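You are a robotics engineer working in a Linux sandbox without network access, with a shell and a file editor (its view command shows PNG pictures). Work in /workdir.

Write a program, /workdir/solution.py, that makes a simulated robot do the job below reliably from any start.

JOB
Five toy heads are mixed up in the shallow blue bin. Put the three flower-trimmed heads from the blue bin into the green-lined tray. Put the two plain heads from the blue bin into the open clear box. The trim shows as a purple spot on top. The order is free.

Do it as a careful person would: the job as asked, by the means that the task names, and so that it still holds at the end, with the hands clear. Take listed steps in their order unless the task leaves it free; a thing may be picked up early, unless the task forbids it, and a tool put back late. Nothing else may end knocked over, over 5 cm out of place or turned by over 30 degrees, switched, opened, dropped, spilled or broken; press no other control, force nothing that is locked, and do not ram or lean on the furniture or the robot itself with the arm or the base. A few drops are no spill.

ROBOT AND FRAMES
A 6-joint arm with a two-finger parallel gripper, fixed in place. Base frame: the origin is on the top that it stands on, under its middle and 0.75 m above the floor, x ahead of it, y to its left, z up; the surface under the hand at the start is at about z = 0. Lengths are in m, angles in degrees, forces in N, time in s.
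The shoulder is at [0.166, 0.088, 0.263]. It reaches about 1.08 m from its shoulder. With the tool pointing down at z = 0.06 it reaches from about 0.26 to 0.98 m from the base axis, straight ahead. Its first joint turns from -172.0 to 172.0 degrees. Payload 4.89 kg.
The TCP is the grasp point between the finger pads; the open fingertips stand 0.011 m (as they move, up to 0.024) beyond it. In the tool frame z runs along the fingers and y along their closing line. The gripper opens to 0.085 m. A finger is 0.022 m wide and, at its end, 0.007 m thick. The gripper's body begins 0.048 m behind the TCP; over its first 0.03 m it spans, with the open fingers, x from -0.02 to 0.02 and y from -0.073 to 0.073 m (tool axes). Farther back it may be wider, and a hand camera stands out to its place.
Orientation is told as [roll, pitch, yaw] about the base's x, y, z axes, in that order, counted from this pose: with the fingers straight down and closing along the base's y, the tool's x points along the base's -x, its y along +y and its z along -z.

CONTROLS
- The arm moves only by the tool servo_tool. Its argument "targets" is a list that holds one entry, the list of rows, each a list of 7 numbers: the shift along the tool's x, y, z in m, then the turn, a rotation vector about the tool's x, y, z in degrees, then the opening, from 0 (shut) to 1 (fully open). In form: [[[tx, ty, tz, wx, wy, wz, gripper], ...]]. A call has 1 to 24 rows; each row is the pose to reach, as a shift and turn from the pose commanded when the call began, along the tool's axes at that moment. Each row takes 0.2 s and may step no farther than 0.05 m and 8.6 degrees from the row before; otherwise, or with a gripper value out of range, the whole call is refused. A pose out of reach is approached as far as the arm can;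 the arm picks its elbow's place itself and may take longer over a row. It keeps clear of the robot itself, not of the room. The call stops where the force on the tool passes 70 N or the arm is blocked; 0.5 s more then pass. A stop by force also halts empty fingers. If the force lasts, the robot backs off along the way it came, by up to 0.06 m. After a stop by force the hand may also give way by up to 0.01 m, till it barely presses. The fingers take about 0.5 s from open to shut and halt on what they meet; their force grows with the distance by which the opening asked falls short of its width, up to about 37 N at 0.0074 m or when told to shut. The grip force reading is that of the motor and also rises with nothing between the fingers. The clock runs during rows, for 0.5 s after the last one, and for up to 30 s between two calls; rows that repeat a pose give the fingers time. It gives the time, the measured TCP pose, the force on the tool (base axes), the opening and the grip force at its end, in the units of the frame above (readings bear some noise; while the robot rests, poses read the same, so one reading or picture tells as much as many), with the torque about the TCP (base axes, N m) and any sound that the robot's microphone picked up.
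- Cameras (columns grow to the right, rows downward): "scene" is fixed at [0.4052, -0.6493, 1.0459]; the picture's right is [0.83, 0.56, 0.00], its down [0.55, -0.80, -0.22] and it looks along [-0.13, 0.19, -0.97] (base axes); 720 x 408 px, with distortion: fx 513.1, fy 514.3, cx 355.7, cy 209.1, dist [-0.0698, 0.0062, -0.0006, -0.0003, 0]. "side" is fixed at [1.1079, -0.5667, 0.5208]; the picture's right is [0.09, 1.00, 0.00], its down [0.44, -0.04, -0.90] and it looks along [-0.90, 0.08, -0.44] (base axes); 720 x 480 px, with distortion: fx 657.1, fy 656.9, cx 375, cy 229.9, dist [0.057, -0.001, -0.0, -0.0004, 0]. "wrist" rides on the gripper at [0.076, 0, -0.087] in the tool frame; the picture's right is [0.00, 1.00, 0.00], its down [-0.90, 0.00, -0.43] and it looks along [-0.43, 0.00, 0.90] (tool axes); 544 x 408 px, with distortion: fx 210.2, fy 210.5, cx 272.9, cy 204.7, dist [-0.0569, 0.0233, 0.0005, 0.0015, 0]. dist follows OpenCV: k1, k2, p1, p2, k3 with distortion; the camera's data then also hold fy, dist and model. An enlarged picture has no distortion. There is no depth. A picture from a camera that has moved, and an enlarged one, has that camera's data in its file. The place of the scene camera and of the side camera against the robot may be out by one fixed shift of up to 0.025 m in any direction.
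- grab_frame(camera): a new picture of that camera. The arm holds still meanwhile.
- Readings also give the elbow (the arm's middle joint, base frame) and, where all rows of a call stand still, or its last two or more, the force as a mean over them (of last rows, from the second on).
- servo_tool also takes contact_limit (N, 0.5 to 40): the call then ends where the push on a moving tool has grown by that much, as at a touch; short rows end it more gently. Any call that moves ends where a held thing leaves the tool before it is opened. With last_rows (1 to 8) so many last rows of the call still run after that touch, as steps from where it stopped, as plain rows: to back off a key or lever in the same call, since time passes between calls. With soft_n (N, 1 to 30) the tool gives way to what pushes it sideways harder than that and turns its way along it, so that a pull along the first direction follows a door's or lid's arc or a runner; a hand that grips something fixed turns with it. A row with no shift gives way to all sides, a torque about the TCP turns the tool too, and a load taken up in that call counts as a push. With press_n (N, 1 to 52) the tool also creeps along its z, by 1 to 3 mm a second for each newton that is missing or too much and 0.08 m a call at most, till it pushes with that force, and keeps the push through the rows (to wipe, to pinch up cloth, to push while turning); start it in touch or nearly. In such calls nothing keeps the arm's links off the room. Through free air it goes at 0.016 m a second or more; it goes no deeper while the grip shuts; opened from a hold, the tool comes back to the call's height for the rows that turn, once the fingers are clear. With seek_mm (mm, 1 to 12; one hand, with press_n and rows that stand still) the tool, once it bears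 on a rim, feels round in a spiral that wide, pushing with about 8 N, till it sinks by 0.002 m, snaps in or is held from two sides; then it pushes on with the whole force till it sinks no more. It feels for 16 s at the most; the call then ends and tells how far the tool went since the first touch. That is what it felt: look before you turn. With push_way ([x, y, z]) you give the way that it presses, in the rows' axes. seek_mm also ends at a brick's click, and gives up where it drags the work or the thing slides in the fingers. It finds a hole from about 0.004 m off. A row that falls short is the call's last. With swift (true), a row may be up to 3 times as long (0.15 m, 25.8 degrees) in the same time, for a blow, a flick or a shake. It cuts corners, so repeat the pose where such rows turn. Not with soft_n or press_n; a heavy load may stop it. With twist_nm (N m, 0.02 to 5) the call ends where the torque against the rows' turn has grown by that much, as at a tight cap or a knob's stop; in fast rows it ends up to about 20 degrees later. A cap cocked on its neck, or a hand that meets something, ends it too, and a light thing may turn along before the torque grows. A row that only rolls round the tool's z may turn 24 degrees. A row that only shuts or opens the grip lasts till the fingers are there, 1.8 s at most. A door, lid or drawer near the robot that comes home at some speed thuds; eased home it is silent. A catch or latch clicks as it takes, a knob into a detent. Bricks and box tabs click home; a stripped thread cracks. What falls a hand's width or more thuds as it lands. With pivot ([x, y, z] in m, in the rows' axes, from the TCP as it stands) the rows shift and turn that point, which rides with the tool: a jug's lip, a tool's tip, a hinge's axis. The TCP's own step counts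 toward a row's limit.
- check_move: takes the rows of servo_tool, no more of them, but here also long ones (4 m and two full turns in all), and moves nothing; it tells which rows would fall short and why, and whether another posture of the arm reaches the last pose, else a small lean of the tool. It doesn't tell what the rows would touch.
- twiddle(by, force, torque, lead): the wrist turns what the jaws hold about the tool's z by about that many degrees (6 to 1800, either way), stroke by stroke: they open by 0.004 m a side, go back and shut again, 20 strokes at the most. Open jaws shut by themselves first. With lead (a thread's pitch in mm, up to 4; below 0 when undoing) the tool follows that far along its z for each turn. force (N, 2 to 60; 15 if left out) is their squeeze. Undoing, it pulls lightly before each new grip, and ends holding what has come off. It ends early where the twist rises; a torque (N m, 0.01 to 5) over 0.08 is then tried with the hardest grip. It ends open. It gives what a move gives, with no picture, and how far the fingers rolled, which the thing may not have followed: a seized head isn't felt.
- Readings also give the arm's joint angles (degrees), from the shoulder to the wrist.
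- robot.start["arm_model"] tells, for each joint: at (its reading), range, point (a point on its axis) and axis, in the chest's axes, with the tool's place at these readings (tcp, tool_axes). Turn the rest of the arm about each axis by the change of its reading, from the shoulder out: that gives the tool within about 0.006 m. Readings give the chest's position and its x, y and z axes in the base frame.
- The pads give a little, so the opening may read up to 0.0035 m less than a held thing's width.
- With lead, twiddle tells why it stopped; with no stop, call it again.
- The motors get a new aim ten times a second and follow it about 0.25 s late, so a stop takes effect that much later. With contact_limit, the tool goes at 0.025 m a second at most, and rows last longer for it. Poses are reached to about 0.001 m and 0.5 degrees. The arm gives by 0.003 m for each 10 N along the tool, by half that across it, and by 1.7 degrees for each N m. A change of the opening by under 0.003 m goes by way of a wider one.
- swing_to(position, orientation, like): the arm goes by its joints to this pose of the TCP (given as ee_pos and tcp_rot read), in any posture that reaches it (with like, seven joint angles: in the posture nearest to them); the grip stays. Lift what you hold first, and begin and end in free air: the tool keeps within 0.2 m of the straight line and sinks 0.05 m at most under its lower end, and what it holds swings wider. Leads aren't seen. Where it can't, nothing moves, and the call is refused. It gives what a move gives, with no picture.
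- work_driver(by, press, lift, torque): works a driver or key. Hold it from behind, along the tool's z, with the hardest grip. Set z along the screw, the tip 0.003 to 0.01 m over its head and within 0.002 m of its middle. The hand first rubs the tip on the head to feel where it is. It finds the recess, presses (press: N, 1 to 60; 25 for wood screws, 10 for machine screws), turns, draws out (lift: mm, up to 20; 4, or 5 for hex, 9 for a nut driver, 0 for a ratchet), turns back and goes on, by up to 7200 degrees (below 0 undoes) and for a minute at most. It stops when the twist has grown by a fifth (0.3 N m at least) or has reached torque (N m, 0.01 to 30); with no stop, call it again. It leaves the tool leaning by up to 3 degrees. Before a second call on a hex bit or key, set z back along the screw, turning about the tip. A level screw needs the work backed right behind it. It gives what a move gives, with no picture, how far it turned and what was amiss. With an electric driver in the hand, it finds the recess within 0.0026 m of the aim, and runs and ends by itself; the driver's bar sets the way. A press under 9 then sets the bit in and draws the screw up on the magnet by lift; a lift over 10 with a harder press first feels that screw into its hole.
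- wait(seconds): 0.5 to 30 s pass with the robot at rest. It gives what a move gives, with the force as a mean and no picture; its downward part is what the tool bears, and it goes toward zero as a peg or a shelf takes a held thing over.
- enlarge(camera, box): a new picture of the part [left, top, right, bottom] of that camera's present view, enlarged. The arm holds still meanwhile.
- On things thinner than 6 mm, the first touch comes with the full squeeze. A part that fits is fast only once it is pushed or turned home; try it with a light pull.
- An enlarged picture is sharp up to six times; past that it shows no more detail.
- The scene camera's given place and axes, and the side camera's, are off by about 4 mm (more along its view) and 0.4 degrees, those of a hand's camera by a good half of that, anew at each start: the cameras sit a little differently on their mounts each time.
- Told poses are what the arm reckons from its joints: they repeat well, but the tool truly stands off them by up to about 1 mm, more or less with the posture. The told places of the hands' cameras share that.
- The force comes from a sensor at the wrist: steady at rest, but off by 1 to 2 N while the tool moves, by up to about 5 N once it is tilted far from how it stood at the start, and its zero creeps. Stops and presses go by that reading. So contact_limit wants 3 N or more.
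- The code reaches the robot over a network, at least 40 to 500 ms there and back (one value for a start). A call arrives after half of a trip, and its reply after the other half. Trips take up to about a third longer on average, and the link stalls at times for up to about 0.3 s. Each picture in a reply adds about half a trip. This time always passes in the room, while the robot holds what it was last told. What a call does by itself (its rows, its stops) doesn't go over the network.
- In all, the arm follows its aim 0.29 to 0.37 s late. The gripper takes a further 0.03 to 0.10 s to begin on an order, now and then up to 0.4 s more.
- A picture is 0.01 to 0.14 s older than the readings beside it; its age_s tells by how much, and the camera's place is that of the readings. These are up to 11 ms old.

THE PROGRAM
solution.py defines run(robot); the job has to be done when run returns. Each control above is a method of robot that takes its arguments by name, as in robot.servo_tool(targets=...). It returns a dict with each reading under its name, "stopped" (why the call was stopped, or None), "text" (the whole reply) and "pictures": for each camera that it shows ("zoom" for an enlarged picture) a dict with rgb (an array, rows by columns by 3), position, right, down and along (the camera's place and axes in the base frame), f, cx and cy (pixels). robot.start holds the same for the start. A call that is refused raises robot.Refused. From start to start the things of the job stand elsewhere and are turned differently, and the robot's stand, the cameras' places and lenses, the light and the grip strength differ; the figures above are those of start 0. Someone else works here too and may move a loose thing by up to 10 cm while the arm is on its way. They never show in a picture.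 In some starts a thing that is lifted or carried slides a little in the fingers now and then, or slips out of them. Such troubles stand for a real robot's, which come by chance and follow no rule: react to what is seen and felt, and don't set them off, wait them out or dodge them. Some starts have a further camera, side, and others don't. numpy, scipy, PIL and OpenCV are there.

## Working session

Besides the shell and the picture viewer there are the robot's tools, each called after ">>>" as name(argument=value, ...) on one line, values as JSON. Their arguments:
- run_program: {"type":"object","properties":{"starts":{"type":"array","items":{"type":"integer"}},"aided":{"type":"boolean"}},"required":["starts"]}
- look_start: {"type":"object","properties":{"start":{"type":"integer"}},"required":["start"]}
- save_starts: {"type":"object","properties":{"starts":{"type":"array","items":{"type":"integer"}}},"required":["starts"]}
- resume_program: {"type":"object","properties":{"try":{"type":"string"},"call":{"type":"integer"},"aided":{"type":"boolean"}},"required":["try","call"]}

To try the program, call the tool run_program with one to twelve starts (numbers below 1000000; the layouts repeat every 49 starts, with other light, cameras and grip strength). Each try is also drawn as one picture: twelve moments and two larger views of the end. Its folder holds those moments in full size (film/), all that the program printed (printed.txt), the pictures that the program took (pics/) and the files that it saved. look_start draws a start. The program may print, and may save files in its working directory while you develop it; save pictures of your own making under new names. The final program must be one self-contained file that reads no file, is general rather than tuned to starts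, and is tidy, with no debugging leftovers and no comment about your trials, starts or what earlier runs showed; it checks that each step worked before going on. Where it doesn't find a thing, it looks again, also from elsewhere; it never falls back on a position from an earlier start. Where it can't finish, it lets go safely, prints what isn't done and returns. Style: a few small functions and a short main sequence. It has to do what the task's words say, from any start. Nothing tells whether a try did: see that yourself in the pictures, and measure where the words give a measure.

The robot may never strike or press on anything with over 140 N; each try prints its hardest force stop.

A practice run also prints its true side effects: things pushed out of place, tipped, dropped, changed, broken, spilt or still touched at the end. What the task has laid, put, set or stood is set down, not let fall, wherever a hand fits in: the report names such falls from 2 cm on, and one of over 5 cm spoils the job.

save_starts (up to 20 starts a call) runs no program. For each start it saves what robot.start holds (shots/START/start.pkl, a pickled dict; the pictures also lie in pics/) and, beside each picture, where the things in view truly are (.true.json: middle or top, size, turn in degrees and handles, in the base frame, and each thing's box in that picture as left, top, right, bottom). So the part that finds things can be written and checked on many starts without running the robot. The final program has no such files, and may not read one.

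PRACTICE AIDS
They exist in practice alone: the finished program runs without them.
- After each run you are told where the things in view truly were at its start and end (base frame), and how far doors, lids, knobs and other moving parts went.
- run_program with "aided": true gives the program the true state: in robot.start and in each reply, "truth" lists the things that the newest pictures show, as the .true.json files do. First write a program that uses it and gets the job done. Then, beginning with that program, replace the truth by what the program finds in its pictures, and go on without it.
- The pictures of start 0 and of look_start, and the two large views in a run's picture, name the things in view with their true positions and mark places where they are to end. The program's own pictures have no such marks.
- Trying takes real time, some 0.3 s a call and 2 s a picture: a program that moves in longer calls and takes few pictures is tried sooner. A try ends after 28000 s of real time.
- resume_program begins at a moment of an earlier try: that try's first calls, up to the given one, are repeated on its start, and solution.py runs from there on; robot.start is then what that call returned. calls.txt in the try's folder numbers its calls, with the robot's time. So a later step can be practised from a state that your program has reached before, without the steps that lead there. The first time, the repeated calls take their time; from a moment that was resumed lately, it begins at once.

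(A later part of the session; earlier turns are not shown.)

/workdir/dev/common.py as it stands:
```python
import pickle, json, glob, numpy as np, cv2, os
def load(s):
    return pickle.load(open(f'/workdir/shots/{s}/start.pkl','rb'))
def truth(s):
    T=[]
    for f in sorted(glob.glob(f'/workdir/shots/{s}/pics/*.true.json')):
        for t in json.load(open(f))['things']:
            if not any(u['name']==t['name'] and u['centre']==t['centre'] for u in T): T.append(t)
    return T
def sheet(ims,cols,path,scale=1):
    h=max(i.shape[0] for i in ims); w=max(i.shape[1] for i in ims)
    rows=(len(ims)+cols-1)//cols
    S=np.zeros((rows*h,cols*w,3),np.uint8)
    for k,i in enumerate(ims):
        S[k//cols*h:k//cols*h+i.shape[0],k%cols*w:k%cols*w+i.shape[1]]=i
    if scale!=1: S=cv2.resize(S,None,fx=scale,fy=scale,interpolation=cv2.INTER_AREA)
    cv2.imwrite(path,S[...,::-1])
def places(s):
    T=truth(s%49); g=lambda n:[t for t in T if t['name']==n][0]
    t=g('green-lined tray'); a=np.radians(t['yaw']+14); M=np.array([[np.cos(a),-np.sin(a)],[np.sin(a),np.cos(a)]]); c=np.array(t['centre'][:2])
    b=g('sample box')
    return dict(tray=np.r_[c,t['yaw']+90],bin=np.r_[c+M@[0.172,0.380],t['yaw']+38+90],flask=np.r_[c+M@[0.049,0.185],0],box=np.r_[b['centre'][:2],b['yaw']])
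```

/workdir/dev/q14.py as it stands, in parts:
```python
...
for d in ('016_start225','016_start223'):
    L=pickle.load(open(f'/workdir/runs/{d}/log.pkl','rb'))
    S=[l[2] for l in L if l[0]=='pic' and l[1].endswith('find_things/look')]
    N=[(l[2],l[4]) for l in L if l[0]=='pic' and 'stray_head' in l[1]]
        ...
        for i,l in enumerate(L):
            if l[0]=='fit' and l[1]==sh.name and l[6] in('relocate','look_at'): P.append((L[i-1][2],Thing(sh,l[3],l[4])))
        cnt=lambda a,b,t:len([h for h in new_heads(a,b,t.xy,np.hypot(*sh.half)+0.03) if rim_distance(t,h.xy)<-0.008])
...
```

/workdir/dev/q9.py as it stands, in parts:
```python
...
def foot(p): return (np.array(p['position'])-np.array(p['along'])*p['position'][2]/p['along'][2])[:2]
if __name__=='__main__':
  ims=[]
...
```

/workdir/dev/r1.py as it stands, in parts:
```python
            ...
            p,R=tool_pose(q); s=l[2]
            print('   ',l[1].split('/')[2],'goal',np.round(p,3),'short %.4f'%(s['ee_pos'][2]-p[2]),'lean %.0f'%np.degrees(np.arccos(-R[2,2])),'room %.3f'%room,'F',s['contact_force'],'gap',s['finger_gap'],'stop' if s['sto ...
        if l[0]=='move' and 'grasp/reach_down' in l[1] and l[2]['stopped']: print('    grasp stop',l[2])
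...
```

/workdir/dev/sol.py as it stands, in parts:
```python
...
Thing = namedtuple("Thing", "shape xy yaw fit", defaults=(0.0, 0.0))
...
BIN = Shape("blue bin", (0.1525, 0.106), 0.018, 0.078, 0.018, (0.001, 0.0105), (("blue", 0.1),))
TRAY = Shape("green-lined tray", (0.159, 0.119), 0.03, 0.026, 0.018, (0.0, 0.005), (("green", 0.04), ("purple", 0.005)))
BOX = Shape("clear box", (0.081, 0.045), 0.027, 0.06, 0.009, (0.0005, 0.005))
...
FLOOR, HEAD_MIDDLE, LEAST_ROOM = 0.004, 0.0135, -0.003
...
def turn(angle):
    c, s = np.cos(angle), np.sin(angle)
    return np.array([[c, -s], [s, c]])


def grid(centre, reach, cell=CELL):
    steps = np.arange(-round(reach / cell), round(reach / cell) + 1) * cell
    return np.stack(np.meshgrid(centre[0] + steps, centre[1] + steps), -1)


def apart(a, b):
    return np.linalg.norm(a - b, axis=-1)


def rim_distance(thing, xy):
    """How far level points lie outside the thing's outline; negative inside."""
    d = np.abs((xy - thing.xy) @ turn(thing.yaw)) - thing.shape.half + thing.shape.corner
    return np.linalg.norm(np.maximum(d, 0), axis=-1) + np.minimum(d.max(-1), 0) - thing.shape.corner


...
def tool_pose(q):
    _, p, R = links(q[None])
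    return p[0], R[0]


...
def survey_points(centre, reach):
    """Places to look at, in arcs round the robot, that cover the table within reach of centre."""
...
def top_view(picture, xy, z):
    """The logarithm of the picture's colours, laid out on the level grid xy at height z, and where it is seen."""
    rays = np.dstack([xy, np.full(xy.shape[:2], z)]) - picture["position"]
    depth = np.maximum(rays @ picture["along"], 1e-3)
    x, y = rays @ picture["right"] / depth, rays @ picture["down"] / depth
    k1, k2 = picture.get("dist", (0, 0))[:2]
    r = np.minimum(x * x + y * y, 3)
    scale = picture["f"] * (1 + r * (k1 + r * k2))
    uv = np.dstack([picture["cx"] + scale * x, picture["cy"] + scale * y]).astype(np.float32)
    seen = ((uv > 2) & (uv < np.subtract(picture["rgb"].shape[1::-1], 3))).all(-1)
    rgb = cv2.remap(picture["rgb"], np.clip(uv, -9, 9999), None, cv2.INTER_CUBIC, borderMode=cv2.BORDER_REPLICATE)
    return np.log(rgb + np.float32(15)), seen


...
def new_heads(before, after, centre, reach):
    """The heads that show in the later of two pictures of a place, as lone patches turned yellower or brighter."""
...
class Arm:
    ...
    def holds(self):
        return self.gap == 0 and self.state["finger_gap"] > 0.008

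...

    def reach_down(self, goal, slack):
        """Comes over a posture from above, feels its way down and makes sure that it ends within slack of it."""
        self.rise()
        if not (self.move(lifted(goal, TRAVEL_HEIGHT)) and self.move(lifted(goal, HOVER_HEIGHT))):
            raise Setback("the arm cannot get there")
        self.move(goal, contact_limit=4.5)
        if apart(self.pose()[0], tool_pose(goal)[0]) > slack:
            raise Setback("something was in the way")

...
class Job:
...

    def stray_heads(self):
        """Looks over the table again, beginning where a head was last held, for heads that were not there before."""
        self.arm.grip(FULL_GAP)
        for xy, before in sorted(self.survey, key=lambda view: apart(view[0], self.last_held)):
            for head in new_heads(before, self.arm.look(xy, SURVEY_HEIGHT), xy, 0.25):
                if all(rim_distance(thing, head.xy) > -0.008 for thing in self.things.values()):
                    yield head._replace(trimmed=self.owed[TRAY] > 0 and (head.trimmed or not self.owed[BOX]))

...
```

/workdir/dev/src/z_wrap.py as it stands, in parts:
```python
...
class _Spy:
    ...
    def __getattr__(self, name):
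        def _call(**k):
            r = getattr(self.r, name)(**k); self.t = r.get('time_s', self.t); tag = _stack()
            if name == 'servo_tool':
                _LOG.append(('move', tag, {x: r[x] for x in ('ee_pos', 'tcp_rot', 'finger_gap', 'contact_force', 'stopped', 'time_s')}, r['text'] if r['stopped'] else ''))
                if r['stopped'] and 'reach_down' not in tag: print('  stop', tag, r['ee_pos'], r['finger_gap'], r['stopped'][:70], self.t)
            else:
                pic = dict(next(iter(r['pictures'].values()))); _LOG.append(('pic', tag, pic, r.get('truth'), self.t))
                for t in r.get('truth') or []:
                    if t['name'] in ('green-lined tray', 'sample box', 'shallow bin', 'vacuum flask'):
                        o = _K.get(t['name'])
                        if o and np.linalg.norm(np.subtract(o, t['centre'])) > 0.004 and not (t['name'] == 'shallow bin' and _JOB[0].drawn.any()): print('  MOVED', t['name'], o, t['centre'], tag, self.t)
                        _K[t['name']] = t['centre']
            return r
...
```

>>> run_program(starts=[220,245,230,231,232,233], aided=true)

```text
start 220: the program ran to its end; ended at 896 s after 369 calls; force stops 0; side effects: stray flower was pushed out of place; picture: runs/019_start220/film.png
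truly, at the start (base frame, m): flower-trimmed head middle [0.466, -0.398, 0.016], turned -1.0 degrees; green-lined tray middle [0.306, -0.728, 0.013], turned -14.0 degrees; flower-trimmed head middle [0.474, -0.264, 0.015], turned -1.0 degrees; flower-trimmed head middle [0.506, -0.337, 0.016], turned 0.0 degrees; plain toy head middle [0.537, -0.411, 0.013], turned 0.0 degrees; sample box middle [0.111, -0.39, 0.03], turned 95.0 degrees; plain toy head middle [0.435, -0.324, 0.014], turned 0.0 degrees; flask lid middle [0.355, -0.543, 0.197], turned 0.0 degrees; tyre bag middle [0.238, -0.443, 0.025]; vacuum flask middle [0.355, -0.543, 0.1], turned 0.0 degrees; flower-trimmed head middle [0.263, -0.582, 0.016], turned -37.0 degrees; flower-trimmed head middle [0.245, -0.588, 0.015], turned -118.0 degrees; bear cub figure middle [0.094, -0.64, 0.048], turned 48.0 degrees; bear cub figure middle [0.069, -0.597, 0.027], turned -25.0 degrees; bear cub figure middle [0.069, -0.612, 0.036], turned -140.0 degrees; bear cub figure middle [0.089, -0.596, 0.015], turned -90.0 degrees
truly, at the end (base frame, m): flower-trimmed head middle [0.4, -0.727, 0.014], turned -51.0 degrees; green-lined tray middle [0.306, -0.728, 0.013], turned -14.0 degrees; flower-trimmed head middle [0.384, -0.745, 0.015], turned 141.0 degrees; flower-trimmed head middle [0.375, -0.831, 0.014], turned -52.0 degrees; plain toy head middle [0.114, -0.371, 0.013], turned -52.0 degrees; sample box middle [0.111, -0.382, 0.03], turned 93.0 degrees; plain toy head middle [0.108, -0.407, 0.013], turned 150.0 degrees; flask lid middle [0.355, -0.543, 0.197], turned 0.0 degrees; flower-trimmed head middle [0.312, -0.784, 0.014], turned -75.0 degrees; flower-trimmed head middle [0.327, -0.764, 0.012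], turned -80.0 degrees; flower-trimmed head middle [0.309, -0.749, 0.012], turned 51.0 degrees; flower-trimmed head middle [0.331, -0.797, 0.013], turned 60.0 degrees; flower-trimmed head middle [0.28, -0.778, 0.013], turned -154.0 degrees; flower-trimmed head middle [0.339, -0.745, 0.013], turned 2.0 degrees; flower-trimmed head middle [0.285, -0.757, 0.014], turned 132.0 degrees; flower-trimmed head middle [0.288, -0.731, 0.013], turned -71.0 degrees
truly, parts that move: dial turns from 0 (shut) to 355 (open) degrees: 0 at the start, 0 to 0 on the way, 0 at the end
  faults {3: 'carry', 4: 'lift'}
  dropped carry green-lined tray [0.4274, -0.5827, 0.3003] 274.8
Setback: the head slipped out
  dropped lift clear box [0.4343, -0.3247, 0.0641] 296.0
Setback: the head slipped out
  MOVED sample box [0.111, -0.39, 0.03] [0.111, -0.382, 0.03] sort_heads/attempt/put_in_box/box_heads/arrivals:box/look_at:box/look 408.8
  stray [ 0.11  -0.761] True 438.9
Setback: something was in the way
  stray [ 0.859 -0.423] True 513.5
Setback: the grasp missed
  stray [ 0.859 -0.423] True 591.5
Setback: the grasp missed
  stray [ 0.859 -0.423] True 669.3
  stray [ 0.974 -0.311] True 694.0
Setback: something was in the way
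  stray [ 0.11  -0.761] True 747.9
Setback: something was in the way
  stray [ 0.859 -0.423] True 819.7
  stray [ 0.865 -0.416] True 844.7
  stray [ 0.969 -0.307] True 844.7
All five heads are sorted.
t 896 cpu 46 pics 108 drawn 0

start 245: the program ran to its end; ended at 592 s after 255 calls; force stops 0; side effects: spare trimmed was dropped, not set down; flower-trimmed head was let fall 12 cm into its place; picture: runs/019_start245/film.png
truly, at the start (base frame, m): flower-trimmed head middle [0.466, -0.398, 0.016], turned -1.0 degrees; green-lined tray middle [0.306, -0.728, 0.013], turned -14.0 degrees; flower-trimmed head middle [0.474, -0.264, 0.015], turned -1.0 degrees; flower-trimmed head middle [0.506, -0.337, 0.016], turned 0.0 degrees; plain toy head middle [0.537, -0.411, 0.013], turned 0.0 degrees; sample box middle [0.149, -0.29, 0.03], turned 171.0 degrees; plain toy head middle [0.435, -0.324, 0.014], turned 0.0 degrees; dial middle [0.8, -0.205, 0.048], turned to 0.0 degrees (shut 0.0, open 355.0); clockwork timer middle [0.8, -0.205, 0.017], turned 160.0 degrees; nozzle cap middle [0.92, -0.05, 0.088], turned 0.0 degrees; shallow bin middle [0.478, -0.348, 0.039], turned 24.0 degrees; liner sheet middle [0.488, -0.343, 0.013], its own corners [[0.45, -0.503, 0.005], [0.614, -0.431, 0.054], [0.509, -0.192, 0.052], [0.346, -0.263, 0.005]], 93% lying open; fresh glue bottle middle [0.92, -0.05, 0.048], turned 0.0 degrees
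truly, at the end (base frame, m): flower-trimmed head middle [0.391, -0.742, 0.015], turned -41.0 degrees; green-lined tray middle [0.306, -0.728, 0.013], turned -14.0 degrees; flower-trimmed head middle [0.337, -0.85, 0.016], turned -161.0 degrees; flower-trimmed head middle [0.374, -0.829, 0.014], turned -60.0 degrees; plain toy head middle [0.166, -0.293, 0.013], turned -75.0 degrees; sample box middle [0.155, -0.291, 0.03], turned 171.0 degrees; plain toy head middle [0.133, -0.277, 0.013], turned -117.0 degrees; dial middle [0.8, -0.205, 0.048], turned to 0.0 degrees (shut 0.0, open 355.0); plain toy head middle [0.773, -0.532, 0.036], turned -106.0 degrees; plastic flower middle [0.87, -0.423, 0.002], turned 63.0 degrees; plain toy head middle [0.752, -0.545, 0.038], turned 22.0 degrees; plain toy head middle [0.719, -0.54, 0.043], turned 15.0 degrees; plastic flower middle [0.84, -0.466, 0.002], turned -78.0 degrees; plain toy head middle [0.749, -0.529, 0.029], turned 168.0 degrees; plain toy head middle [0.721, -0.52, 0.033], turned 72.0 degrees; plain toy head middle [0.755, -0.566, 0.044], turned -163.0 degrees
truly, parts that move: dial turns from 0 (shut) to 355 (open) degrees: 0 at the start, 0 to 0 on the way, 0 at the end; bench scale tare button slides from 0 (shut) to 2 (open) mm: -0 at the start, -0 to -0 on the way, -0 at the end
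  faults {3: 'over', 5: 'carry'}
  dropped over green-lined tray [0.3511, -0.8552, 0.1375] 270.3
Setback: the head slipped out
  MOVED sample box [0.149, -0.29, 0.03] [0.155, -0.291, 0.03] sort_heads/attempt/put_in_box/box_heads/arrivals:box/look_at:box/look 319.9
  dropped carry clear box [0.2628, -0.3928, 0.2988] 346.5
Setback: the head slipped out
  stray [ 0.277 -0.366] False 375.6
Not done: 1 head(s) not seen going into the green-lined tray
t 592 cpu 38 pics 83 drawn 0

start 230: the program ran to its end; ended at 548 s after 235 calls; force stops 0; side effects: trimmed was dropped, not set down; flower-trimmed head was let fall 12 cm into its place; picture: runs/019_start230/film.png
truly, at the start (base frame, m): flower-trimmed head middle [0.516, -0.398, 0.016], turned -1.0 degrees; green-lined tray middle [0.356, -0.728, 0.013], turned -14.0 degrees; flower-trimmed head middle [0.524, -0.264, 0.015], turned -1.0 degrees; flower-trimmed head middle [0.556, -0.337, 0.016], turned 0.0 degrees; plain toy head middle [0.587, -0.411, 0.013], turned 0.0 degrees; sample box middle [0.271, -0.288, 0.03], turned -96.0 degrees; plain toy head middle [0.485, -0.324, 0.014], turned 0.0 degrees; bear cub figure middle [0.144, -0.64, 0.048], turned 48.0 degrees; bear cub figure middle [0.071, -0.692, 0.053], turned -104.0 degrees; bear cub figure middle [0.119, -0.612, 0.036], turned -140.0 degrees; bear cub figure middle [0.072, -0.636, 0.041], turned 15.0 degrees; bear cub figure middle [0.094, -0.636, 0.038], turned 168.0 degrees; bear cub figure middle [0.113, -0.631, 0.035], turned 25.0 degrees; bear cub figure middle [0.056, -0.667, 0.047], turned 49.0 degrees; bear cub figure middle [0.096, -0.671, 0.04], turned 14.0 degrees; bear cub figure middle [0.132,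 -0.69, 0.042], turned -177.0 degrees
truly, at the end (base frame, m): flower-trimmed head middle [0.407, -0.842, 0.015], turned -22.0 degrees; green-lined tray middle [0.356, -0.728, 0.013], turned -14.0 degrees; flower-trimmed head middle [0.442, -0.741, 0.015], turned 109.0 degrees; flower-trimmed head middle [0.424, -0.819, 0.016], turned -121.0 degrees; plain toy head middle [0.259, -0.266, 0.013], turned -173.0 degrees; sample box middle [0.27, -0.284, 0.03], turned -95.0 degrees; plain toy head middle [0.271, -0.311, 0.013], turned 154.0 degrees; dial middle [0.85, -0.205, 0.048], turned to 0.0 degrees (shut 0.0, open 355.0); plain toy head middle [0.823, -0.532, 0.036], turned -106.0 degrees; plain toy head middle [0.769, -0.54, 0.043], turned 15.0 degrees; plain toy head middle [0.771, -0.52, 0.033], turned 72.0 degrees; plain toy head middle [0.725, -0.53, 0.048], turned -55.0 degrees; plain toy head middle [0.802, -0.545, 0.038], turned 22.0 degrees; plain toy head middle [0.755, -0.508, 0.029], turned -151.0 degrees; plain toy head middle [0.799, -0.529, 0.029], turned 168.0 degrees; plain toy head middle [0.745, -0.54, 0.044], turned -177.0 degrees
truly, parts that move: dial turns from 0 (shut) to 355 (open) degrees: 0 at the start, 0 to 0 on the way, 0 at the end; bench scale tare button slides from 0 (shut) to 2 (open) mm: -0 at the start, -0 to -0 on the way, -0 at the end
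  faults {1: 'over', 4: 'lift'}
  dropped over green-lined tray [0.4059, -0.8422, 0.1375] 161.1
Setback: the head slipped out
  dropped lift clear box [0.4843, -0.3242, 0.0641] 287.4
Setback: the head slipped out
  MOVED sample box [0.271, -0.288, 0.03] [0.27, -0.284, 0.03] sort_heads/attempt/put_in_box/box_heads/arrivals:box/look_at:box/look 401.0
Not done: 1 head(s) not seen going into the green-lined tray
t 548 cpu 37 pics 73 drawn 0

start 231: the program ran to its end; ended at 553 s after 232 calls; force stops 0; side effects: spare trimmed was dropped, not set down; flower-trimmed head was let fall 12 cm into its place; picture: runs/019_start231/film.png
truly, at the start (base frame, m): flower-trimmed head middle [0.516, -0.398, 0.016], turned -1.0 degrees; green-lined tray middle [0.356, -0.728, 0.013], turned -14.0 degrees; flower-trimmed head middle [0.524, -0.264, 0.015], turned -1.0 degrees; flower-trimmed head middle [0.556, -0.337, 0.016], turned 0.0 degrees; plain toy head middle [0.587, -0.411, 0.013], turned 0.0 degrees; sample box middle [0.275, -0.305, 0.03], turned -78.0 degrees; plain toy head middle [0.485, -0.324, 0.014], turned 0.0 degrees; flask lid middle [0.405, -0.543, 0.197], turned 0.0 degrees; shallow bin middle [0.528, -0.348, 0.039], turned 24.0 degrees; liner sheet middle [0.538, -0.343, 0.013], its own corners [[0.5, -0.503, 0.005], [0.664, -0.431, 0.054], [0.559, -0.192, 0.052], [0.396, -0.263, 0.005]], 93% lying open; vacuum flask middle [0.405, -0.543, 0.1], turned 0.0 degrees; tyre bag middle [0.288, -0.443, 0.025]; plain toy head middle [0.593, -0.515, 0.031], turned 180.0 degrees; plain toy head middle [0.562, -0.525, 0.019], turned 33.0 degrees; plain toy head middle [0.578, -0.534, 0.028], turned 123.0 degrees; plain toy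 head middle [0.609, -0.529, 0.035], turned -105.0 degrees
truly, at the end (base frame, m): flower-trimmed head middle [0.438, -0.79, 0.015], turned -38.0 degrees; green-lined tray middle [0.356, -0.728, 0.013], turned -14.0 degrees; flower-trimmed head middle [0.438, -0.734, 0.013], turned 124.0 degrees; flower-trimmed head middle [0.401, -0.848, 0.015], turned -60.0 degrees; plain toy head middle [0.254, -0.295, 0.014], turned 89.0 degrees; sample box middle [0.273, -0.301, 0.03], turned -77.0 degrees; plain toy head middle [0.281, -0.329, 0.013], turned -6.0 degrees; dial middle [0.85, -0.205, 0.048], turned to 0.0 degrees (shut 0.0, open 355.0); plain toy head middle [0.823, -0.532, 0.036], turned -106.0 degrees; plain toy head middle [0.769, -0.54, 0.043], turned 15.0 degrees; plain toy head middle [0.771, -0.52, 0.033], turned 72.0 degrees; plain toy head middle [0.725, -0.53, 0.048], turned -55.0 degrees; plain toy head middle [0.802, -0.545, 0.038], turned 22.0 degrees; plain toy head middle [0.755, -0.508, 0.029], turned -151.0 degrees; plain toy head middle [0.799, -0.529, 0.029], turned 168.0 degrees; plain toy head middle [0.745, -0.54, 0.044], turned -177.0 degrees
truly, parts that move: dial turns from 0 (shut) to 355 (open) degrees: 0 at the start, 0 to 0 on the way, 0 at the end; bench scale tare button slides from 0 (shut) to 2 (open) mm: -0 at the start, -0 to -0 on the way, -0 at the end
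  faults {3: 'over', 5: 'carry'}
  dropped over green-lined tray [0.4354, -0.7422, 0.1378] 273.6
Setback: the head slipped out
  dropped carry clear box [0.47, -0.4061, 0.3003] 347.8
Setback: the head slipped out
  MOVED sample box [0.275, -0.305, 0.03] [0.273, -0.301, 0.03] sort_heads/attempt/put_in_box/box_heads/arrivals:box/look_at:box/look 397.6
Not done: 1 head(s) not seen going into the green-lined tray
t 552 cpu 35 pics 73 drawn 0

start 232: the program ran to its end; ended at 479 s after 197 calls; force stops 0; side effects: spare trimmed was dropped, not set down; flower-trimmed head was let fall 6 cm into its place; picture: runs/019_start232/film.png
truly, at the start (base frame, m): flower-trimmed head middle [0.466, -0.398, 0.016], turned -1.0 degrees; green-lined tray middle [0.306, -0.728, 0.013], turned -14.0 degrees; flower-trimmed head middle [0.474, -0.264, 0.015], turned -1.0 degrees; flower-trimmed head middle [0.506, -0.337, 0.016], turned 0.0 degrees; plain toy head middle [0.537, -0.411, 0.013], turned 0.0 degrees; sample box middle [0.177, -0.316, 0.03], turned -6.0 degrees; plain toy head middle [0.435, -0.324, 0.014], turned 0.0 degrees; flask lid middle [0.355, -0.543, 0.197], turned 0.0 degrees; vacuum flask middle [0.355, -0.543, 0.1], turned 0.0 degrees; shallow bin middle [0.478, -0.348, 0.039], turned 24.0 degrees; tyre bag middle [0.238, -0.443, 0.025]; liner sheet middle [0.488, -0.343, 0.013], its own corners [[0.45, -0.503, 0.005], [0.614, -0.431, 0.054], [0.509, -0.192, 0.052], [0.346, -0.263, 0.005]], 93% lying open; plastic flower middle [0.399, -0.529, 0.002], turned 16.0 degrees; flower-trimmed head middle [0.263, -0.582, 0.016], turned -37.0 degrees; flower-trimmed head middle [0.302, -0.591, 0.013], turned -16.0 degrees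; flower-trimmed head middle [0.325, -0.595, 0.017], turned -155.0 degrees
truly, at the end (base frame, m): flower-trimmed head middle [0.373, -0.814, 0.015], turned -49.0 degrees; green-lined tray middle [0.306, -0.728, 0.013], turned -14.0 degrees; flower-trimmed head middle [0.349, -0.776, 0.014], turned -92.0 degrees; flower-trimmed head middle [0.361, -0.845, 0.015], turned -59.0 degrees; plain toy head middle [0.151, -0.331, 0.014], turned -96.0 degrees; sample box middle [0.172, -0.317, 0.03], turned -4.0 degrees; plain toy head middle [0.206, -0.31, 0.015], turned -46.0 degrees; flask lid middle [0.355, -0.543, 0.197], turned 0.0 degrees; flower-trimmed head middle [0.309, -0.782, 0.017], turned -71.0 degrees; flower-trimmed head middle [0.324, -0.763, 0.012], turned -81.0 degrees; flower-trimmed head middle [0.339, -0.745, 0.013], turned 1.0 degrees; flower-trimmed head middle [0.307, -0.746, 0.012], turned 54.0 degrees; flower-trimmed head middle [0.327, -0.797, 0.013], turned 67.0 degrees; flower-trimmed head middle [0.33, -0.724, 0.015], turned -48.0 degrees; flower-trimmed head middle [0.285, -0.757, 0.014], turned 132.0 degrees; flower-trimmed head middle [0.28, -0.778, 0.013], turned -154.0 degrees
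truly, parts that move: dial turns from 0 (shut) to 355 (open) degrees: 0 at the start, 0 to 0 on the way, 0 at the end; bench scale tare button slides from 0 (shut) to 2 (open) mm: -0 at the start, -0 to -0 on the way, -0 at the end
  faults {3: 'over', 5: 'carry'}
  dropped over green-lined tray [0.3827, -0.7466, 0.1369] 272.1
Setback: the head slipped out
  dropped carry clear box [0.4335, -0.4259, 0.3] 346.8
Setback: the head slipped out
  MOVED sample box [0.177, -0.316, 0.03] [0.172, -0.317, 0.03] sort_heads/attempt/put_in_box/box_heads/arrivals:box/look_at:box/look 391.6
  stray [ 0.458 -0.681] True 421.7
All five heads are sorted.
t 479 cpu 36 pics 49 drawn 0

start 233: the program ran to its end; ended at 582 s after 218 calls; force stops 0; side effects: spare trimmed was dropped, not set down; flower-trimmed head was let fall 25 cm into its place; picture: runs/019_start233/film.png
truly, at the start (base frame, m): flower-trimmed head middle [0.932, -0.293, 0.016], turned -46.0 degrees; green-lined tray middle [0.585, -0.413, 0.013], turned -59.0 degrees; flower-trimmed head middle [1.033, -0.203, 0.015], turned -46.0 degrees; flower-trimmed head middle [1.003, -0.278, 0.016], turned -45.0 degrees; plain toy head middle [0.974, -0.352, 0.013], turned -45.0 degrees; sample box middle [0.897, 0.047, 0.03], turned -83.0 degrees; plain toy head middle [0.962, -0.219, 0.014], turned -45.0 degrees; desk fan vanes middle [0.433, 0.33, 0.265], turned to 0.0 degrees (shut 0.0, open 180.0); bench scale tare button middle [0.655, 0.223, 0.019], slid to -0.0 (shut 0.0, open 0.002); bench scale middle [0.633, 0.124, 0.009], turned 135.0 degrees; desk fan middle [0.419, 0.369, 0.2], turned 20.0 degrees; desk fan speed dial middle [0.443, 0.303, 0.047], turned to 0.0 degrees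 (shut 0.0, open 120.0); bear cub figure middle [0.429, -0.075, 0.042], turned 73.0 degrees; bear cub figure middle [0.449, -0.095, 0.04], turned 80.0 degrees; bear cub figure middle [0.405, -0.054, 0.023], turned 104.0 degrees; bear cub figure middle [0.396, -0.061, 0.035], turned 5.0 degrees
truly, at the end (base frame, m): flower-trimmed head middle [0.682, -0.386, 0.029], turned -106.0 degrees; green-lined tray middle [0.585, -0.413, 0.013], turned -59.0 degrees; flower-trimmed head middle [0.635, -0.49, 0.013], turned 15.0 degrees; flower-trimmed head middle [0.546, -0.53, 0.013], turned -176.0 degrees; plain toy head middle [0.895, 0.006, 0.014], turned 87.0 degrees; sample box middle [0.897, 0.047, 0.03], turned -83.0 degrees; plain toy head middle [0.924, 0.03, 0.014], turned -98.0 degrees; flask lid middle [0.751, -0.317, 0.197], turned -45.0 degrees; plain toy head middle [0.809, -0.538, 0.047], turned 160.0 degrees; plain toy head middle [0.809, -0.499, 0.046], turned -93.0 degrees; plain toy head middle [0.827, -0.556, 0.042], turned -132.0 degrees; plain toy head middle [0.784, -0.532, 0.033], turned 121.0 degrees; plain toy head middle [0.791, -0.57, 0.031], turned -164.0 degrees; plain toy head middle [0.838, -0.519, 0.044], turned 167.0 degrees; plain toy head middle [0.783, -0.51, 0.033], turned 156.0 degrees; plain toy head middle [0.804, -0.552, 0.033], turned 178.0 degrees
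truly, parts that move: desk fan vanes turns from 0 (shut) to 180 (open) degrees: 0 at the start, 0 to 0 on the way, 0 at the end; bench scale tare button slides from 0 (shut) to 2 (open) mm: -0 at the start, -0 to -0 on the way, -0 at the end; desk fan speed dial turns from 0 (shut) to 120 (open) degrees: 0 at the start, 0 to 0 on the way, 0 at the end
  faults {2: 'carry', 5: 'over'}
  MOVED shallow bin [0.976, -0.266, 0.039] [0.935, -0.25, 0.039] sort_heads/attempt/fetch/take_from_bin/draw_bin/shift_bin/look_at:bin/look 164.6
  dropped carry green-lined tray [0.7712, -0.3327, 0.2989] 255.5
Setback: the head slipped out
  dropped over clear box [0.8832, 0.0657, 0.1372] 424.5
Setback: the head slipped out
Not done: 1 head(s) not seen going into the green-lined tray
t 581 cpu 30 pics 59 drawn 2
```

```bash
cd /workdir/dev; cat > r5.py <<'E'
import sys,pickle
from sol import *
from common import *
np.set_printoptions(precision=3,suppress=True,linewidth=200)
for d in sorted(sum([glob.glob('/workdir/runs/'+a+'*') for a in sys.argv[1:]],[])):
    L=pickle.load(open(d+'/log.pkl','rb')); q=None; print(d[-12:])
    for i,l in enumerate(L):
        if l[0]=='plan' and l[1] is not None: q,room=l[1],l[2]
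        if l[0]=='pic':
            for t in l[3] or []:
                if t['name']=='sample box': tb=t
        if l[0]=='fit' and l[1]==BOX.name and l[6] in('look_at','relocate'): box=Thing(BOX,l[3],l[4])
        if l[0]=='move' and ('put_in_box/set_down/reach_down' in l[1]) and 'reach_down' not in str(L[i+1][1]):
            p,R=tool_pose(q); s=l[2]; T=turn(box.yaw)
            nxt=next(t for m in L[i:] if m[0]=='pic' for t in m[3] if t['name']=='sample box')
            print('  rel',(p[:2]-box.xy)@T,'lean dir',np.degrees(-R[:2,2]@T),'cam dir',(R[:2,0]@T).round(1),'room %.4f'%room,'short %.4f'%(s['ee_pos'][2]-p[2]),'gap',s['finger_gap'],'box err',(box.xy-tb['centre'][:2])@T,'moved',(np.subtract(nxt['centre'],tb['centre'])[:2])@T,'stop' if s['stopped'] else '',s['contact_force'])
E
python r5.py 019 016_start22[345] 014
```

```text
014_start143
  rel [-0.019 -0.008] lean dir [0. 0.] cam dir [-0.  1.] room 0.0100 short 0.0014 gap 0.0251 box err [ 0.001 -0.001] moved [0. 0.] stop [-0.1, -1.0, 1.1]
  rel [0.019 0.01 ] lean dir [0. 0.] cam dir [0. 1.] room 0.0065 short 0.0005 gap 0.0211 box err [0. 0.] moved [0. 0.]  [0.1, -0.7, 0.4]
014_start211
  rel [ 0.019 -0.008] lean dir [0. 0.] cam dir [-0.  1.] room 0.0100 short 0.0009 gap 0.0241 box err [0.001 0.001] moved [0. 0.]  [-1.1, 0.3, -0.4]
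  rel [-0.019  0.01 ] lean dir [0. 0.] cam dir [-0. -1.] room 0.0077 short 0.0002 gap 0.0205 box err [0.001 0.001] moved [0. 0.]  [-1.2, 0.1, -0.5]
014_start212
  rel [0.019 0.009] lean dir [0. 0.] cam dir [-0.  1.] room 0.0096 short 0.0002 gap 0.0241 box err [-0.001  0.001] moved [0. 0.]  [0.0, -0.5, 0.9]
  rel [-0.019 -0.01 ] lean dir [0. 0.] cam dir [-0.  1.] room 0.0075 short -0.0001 gap 0.0204 box err [-0.001  0.   ] moved [0. 0.]  [0.1, 0.0, 0.8]
014_start213
  rel [-0.019 -0.01 ] lean dir [0. 0.] cam dir [ 0. -1.] room 0.0081 short -0.0001 gap 0.0212 box err [ 0.002 -0.001] moved [0. 0.]  [-0.2, 0.2, 0.8]
  rel [0.019 0.007] lean dir [ 0.    -9.949] cam dir [-0. -1.] room 0.0003 short 0.0013 gap 0.0209 box err [ 0.002 -0.001] moved [0. 0.] stop [0.6, 0.6, 1.8]
016_start223
  rel [0.019 0.01 ] lean dir [0. 0.] cam dir [0. 1.] room 0.0081 short -0.0001 gap 0.0208 box err [-0.001 -0.001] moved [0. 0.]  [0.5, -0.2, 2.2]
  rel [-0.019 -0.013] lean dir [-0.    -9.949] cam dir [-0.  1.] room 0.0016 short 0.0007 gap 0.0239 box err [-0.001 -0.001] moved [-0.007 -0.003] stop [0.6, 0.1, 1.2]
016_start224
  rel [-0.019  0.009] lean dir [0. 0.] cam dir [-0.  1.] room 0.0096 short 0.0005 gap 0.0232 box err [-0. -0.] moved [0. 0.]  [0.7, -0.3, 0.3]
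  rel [ 0.019 -0.01 ] lean dir [0. 0.] cam dir [-0.  1.] room 0.0085 short 0.0001 gap 0.0204 box err [-0. -0.] moved [0. 0.]  [0.1, 0.4, -0.3]
016_start225
  rel [0.019 0.008] lean dir [0. 0.] cam dir [-0.  1.] room 0.0100 short 0.0001 gap 0.0248 box err [-0.002 -0.001] moved [0. 0.]  [0.9, -0.1, 0.7]
  rel [-0.019 -0.01 ] lean dir [0. 0.] cam dir [-0.  1.] room 0.0046 short 0.0007 gap 0.0205 box err [-0.    -0.001] moved [0. 0.]  [1.3, -0.4, 0.5]
019_start220
  rel [-0.019  0.   ] lean dir [0. 0.] cam dir [-0. -1.] room 0.0095 short 0.0001 gap 0.0216 box err [0.003 0.002] moved [0. 0.] stop [-0.3, 0.1, 1.0]
  rel [ 0.021 -0.011] lean dir [ 6.983 -4.956] cam dir [-0.  1.] room -0.0015 short 0.0012 gap 0.0241 box err [-0.001  0.001] moved [ 0.008 -0.001] stop [-0.4, -0.6, 1.2]
019_start230
  rel [-0.019  0.   ] lean dir [0. 0.] cam dir [ 0. -1.] room 0.0095 short 0.0007 gap 0.0207 box err [-0.001 -0.   ] moved [0. 0.]  [-0.1, 0.2, 0.0]
  rel [0.021 0.01 ] lean dir [6.983 0.   ] cam dir [ 0. -1.] room 0.0007 short 0.0012 gap 0.0216 box err [-0.001 -0.   ] moved [0.004 0.001] stop [0.1, -0.4, 0.9]
019_start231
  rel [-0.019 -0.   ] lean dir [0. 0.] cam dir [-0.  1.] room 0.0095 short 0.0002 gap 0.0212 box err [-0.001  0.001] moved [0. 0.]  [0.6, 0.4, 3.4]
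  rel [0.021 0.01 ] lean dir [6.983 0.   ] cam dir [ 0. -1.] room 0.0016 short 0.0012 gap 0.0212 box err [-0.001  0.001] moved [0.004 0.001] stop [-0.4, -0.9, 1.0]
019_start232
  rel [-0.019 -0.   ] lean dir [0. 0.] cam dir [-0. -1.] room 0.0095 short -0.0000 gap 0.0208 box err [-0.  0.] moved [0. 0.]  [0.3, -0.1, 0.3]
  rel [0.019 0.013] lean dir [0.    9.949] cam dir [-0. -1.] room -0.0004 short 0.0007 gap 0.0192 box err [-0.  0.] moved [0.005 0.002]  [-0.8, 0.6, 1.9]
019_start233
  rel [-0.019  0.002] lean dir [0. 0.] cam dir [ 0. -1.] room 0.0106 short 0.0004 gap 0.0244 box err [-0.    -0.001] moved [0. 0.]  [0.0, 0.1, 0.7]
  rel [0.019 0.012] lean dir [-0.     4.994] cam dir [ 0. -1.] room 0.0023 short 0.1063 gap 0.0 box err [ 0.001 -0.   ] moved [0. 0.]  [0.1, 0.2, -0.3]
019_start245
  rel [ 0.017 -0.006] lean dir [-6.983 14.719] cam dir [-0. -1.] room 0.0091 short 0.0031 gap 0.0212 box err [0.001 0.001] moved [-0.006 -0.   ] stop [0.6, -0.4, 1.1]
  rel [-0.019  0.004] lean dir [ 0.    14.829] cam dir [-0. -1.] room 0.0025 short 0.0020 gap 0.0212 box err [0.001 0.001] moved [0. 0.] stop [0.7, -0.7, -0.9]
```

```bash
cd /workdir/dev; cat > r6.py <<'E'
import sys,pickle
from sol import *
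from common import *
np.set_printoptions(precision=3,suppress=True,linewidth=200)
def aim(pic):
    ray=np.array(pic['along'])+np.array(pic['right'])*(pic['rgb'].shape[1]/2-pic['cx'])/pic['f']+np.array(pic['down'])*(pic['rgb'].shape[0]/2-pic['cy'])/pic['f']
    return (pic['position']-ray*pic['position'][2]/ray[2])[:2]
def pairs(d):
    L=pickle.load(open(d+'/log.pkl','rb'))
    S=[l[2] for l in L if l[0]=='pic' and l[1].endswith('find_things/look')]
    N=[(l[2],l[3],l[4]) for l in L if l[0]=='pic' and 'stray_head' in l[1]]
    last=lambda sh:[Thing(sh,l[3],l[4]) for l in L if l[0]=='fit' and l[1]==sh.name and l[6]=='look_at'][-1]
    th=[last(s) for s in(BIN,TRAY,BOX)]
    for pic,tr,t in N:
        b=min(S,key=lambda s:apart(np.array(s['position']),np.array(pic['position'])))
        yield b,pic,tr,t,th
if __name__=='__main__':
    ims=[]; seen=[]
    for d in sorted(glob.glob('/workdir/runs/019*')):
        for b,pic,tr,t,th in pairs(d):
            for h in new_heads(b,pic,aim(pic),0.25):
                if all(rim_distance(x,h.xy)>-0.008 for x in th):
                    print(d[-3:],t,h)
                    if any(k==d and apart(h.xy,x)<0.02 for k,x in seen): continue
                    seen.append((d,h.xy)); xy=grid(h.xy,0.05,0.0005)
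                    for p in(b,pic):
                        v,s=top_view(p,xy,HEAD_MIDDLE); im=(np.clip(np.exp(v)-15,0,255)*s[...,None]).astype(np.uint8); cv2.circle(im,(100,100),26,(255,0,0),1); cv2.putText(im,'%s %d'%(d[-3:],t),(4,14),0,0.5,(255,255,0),1); ims.append(im)
    sheet(ims,6,'r2.png')
E
python r6.py
```

```text
220 694.0 Head(xy=array([ 0.864, -0.415]), trimmed=np.False_)
220 844.7 Head(xy=array([ 0.865, -0.415]), trimmed=np.False_)
232 421.7 Head(xy=array([ 0.458, -0.681]), trimmed=np.True_)
245 375.6 Head(xy=array([ 0.278, -0.365]), trimmed=np.False_)
```

View /workdir/dev/r2.png

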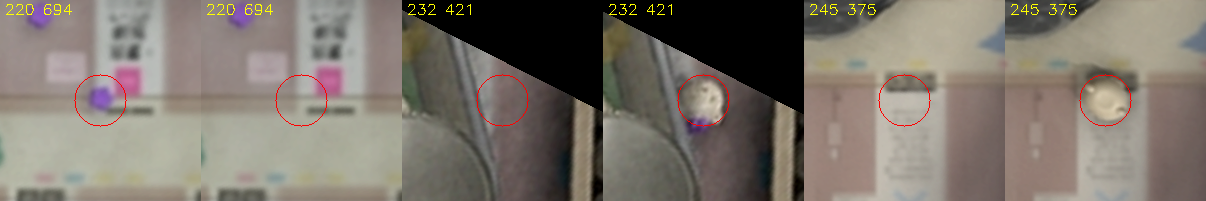

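```bash
cd /workdir/dev; python - <<'E'
s=open('r6.py').read()
s=s.replace("""        yield b,pic,tr,t,th""","""        k=[x is b for x in S].index(True); pic['aim']=P[k]
        yield b,pic,tr,t,th""").replace("    th=[last","""    f=max([l for l in L if l[0]=='fit' and l[1]==BIN.name and l[5]==2][:4],key=lambda l:l[2]); P=survey_points(f[3],0.47); assert len(P)==len(S)
    th=[last""").replace("new_heads(b,pic,aim(pic),0.25)","new_heads(b,pic,pic['aim'],0.25)")
open('r6.py','w').write(s)
E
python r6.py; python - <<'E'
import pickle,numpy as np
L=pickle.load(open('/workdir/runs/019_start220/log.pkl','rb')); last=None
for l in L:
    if l[0]=='pic':
        f=[t['centre'] for t in l[3] if t['name']=='plastic flower' and np.hypot(t['centre'][0]-0.87,t['centre'][1]+0.42)<0.04]
        if f and f!=last: print(l[4],f); last=f
    if l[0]=='move' and l[2]['time_s']>835: print(l[1][-50:],l[2]['ee_pos'],l[2]['finger_gap'],l[2]['time_s'])
E
```

```text
220 438.9 Head(xy=array([ 0.11 , -0.761]), trimmed=np.False_)
220 513.5 Head(xy=array([ 0.859, -0.423]), trimmed=np.False_)
220 591.5 Head(xy=array([ 0.859, -0.423]), trimmed=np.False_)
220 669.3 Head(xy=array([ 0.859, -0.423]), trimmed=np.False_)
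220 694.0 Head(xy=array([ 0.974, -0.311]), trimmed=np.True_)
220 694.0 Head(xy=array([ 0.864, -0.416]), trimmed=np.False_)
220 747.9 Head(xy=array([ 0.11 , -0.761]), trimmed=np.True_)
220 819.7 Head(xy=array([ 0.859, -0.423]), trimmed=np.False_)
220 844.7 Head(xy=array([ 0.865, -0.416]), trimmed=np.False_)
220 844.7 Head(xy=array([ 0.969, -0.307]), trimmed=np.True_)
232 421.7 Head(xy=array([ 0.458, -0.681]), trimmed=np.True_)
245 375.6 Head(xy=array([ 0.277, -0.366]), trimmed=np.False_)
83.6 [[0.87, -0.423, 0.002]]
ch/take_from_table/stray_heads/look/move/move/send [0.6534, -0.3931, 0.419] 0.0852 835.2
ch/take_from_table/stray_heads/look/move/move/send [0.551, -0.7138, 0.4191] 0.0852 839.0
t/fetch/take_from_table/stray_heads/look/move/send [0.7692, -0.2639, 0.4175] 0.0852 844.7
eads/attempt/fetch/take_from_table/grasp/grip/send [0.7692, -0.2642, 0.4175] 0.0464 847.0
t/fetch/take_from_table/grasp/reach_down/move/send [0.9298, -0.2864, 0.3] 0.0464 850.6
t/fetch/take_from_table/grasp/reach_down/move/send [0.9637, -0.3036, 0.1299] 0.0464 853.1
t/fetch/take_from_table/grasp/reach_down/move/send [0.9671, -0.3051, 0.0281] 0.0464 858.0
eads/attempt/fetch/take_from_table/grasp/grip/send [0.9671, -0.3051, 0.0279] 0.0231 859.2
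tempt/put_in_tray/look_at:tray/look/rise/move/send [0.9636, -0.3036, 0.1298] 0.0231 861.0
tempt/put_in_tray/look_at:tray/look/rise/move/send [0.929, -0.2875, 0.2997] 0.0231 863.4
tempt/put_in_tray/look_at:tray/look/move/move/send [0.6697, -0.6122, 0.2978] 0.0231 867.9
tempt/put_in_tray/look_at:tray/look/move/move/send [0.3129, -0.7712, 0.2996] 0.0231 872.3
/attempt/put_in_tray/set_down/reach_down/move/send [0.3806, -0.7468, 0.2998] 0.0231 878.3
/attempt/put_in_tray/set_down/reach_down/move/send [0.3796, -0.747, 0.1299] 0.0231 880.7
/attempt/put_in_tray/set_down/reach_down/move/send [0.3796, -0.747, 0.0325] 0.0231 885.4
sort_heads/attempt/put_in_tray/set_down/grip/send [0.3796, -0.747, 0.0324] 0.0296 886.6
ray/arrivals:tray/look_at:tray/look/rise/move/send [0.3791, -0.7464, 0.1301] 0.0296 888.4
ray/arrivals:tray/look_at:tray/look/rise/move/send [0.379, -0.7464, 0.2999] 0.0296 890.8
_in_tray/arrivals:tray/look_at:tray/look/move/send [0.3129, -0.7686, 0.2998] 0.0296 895.5
```

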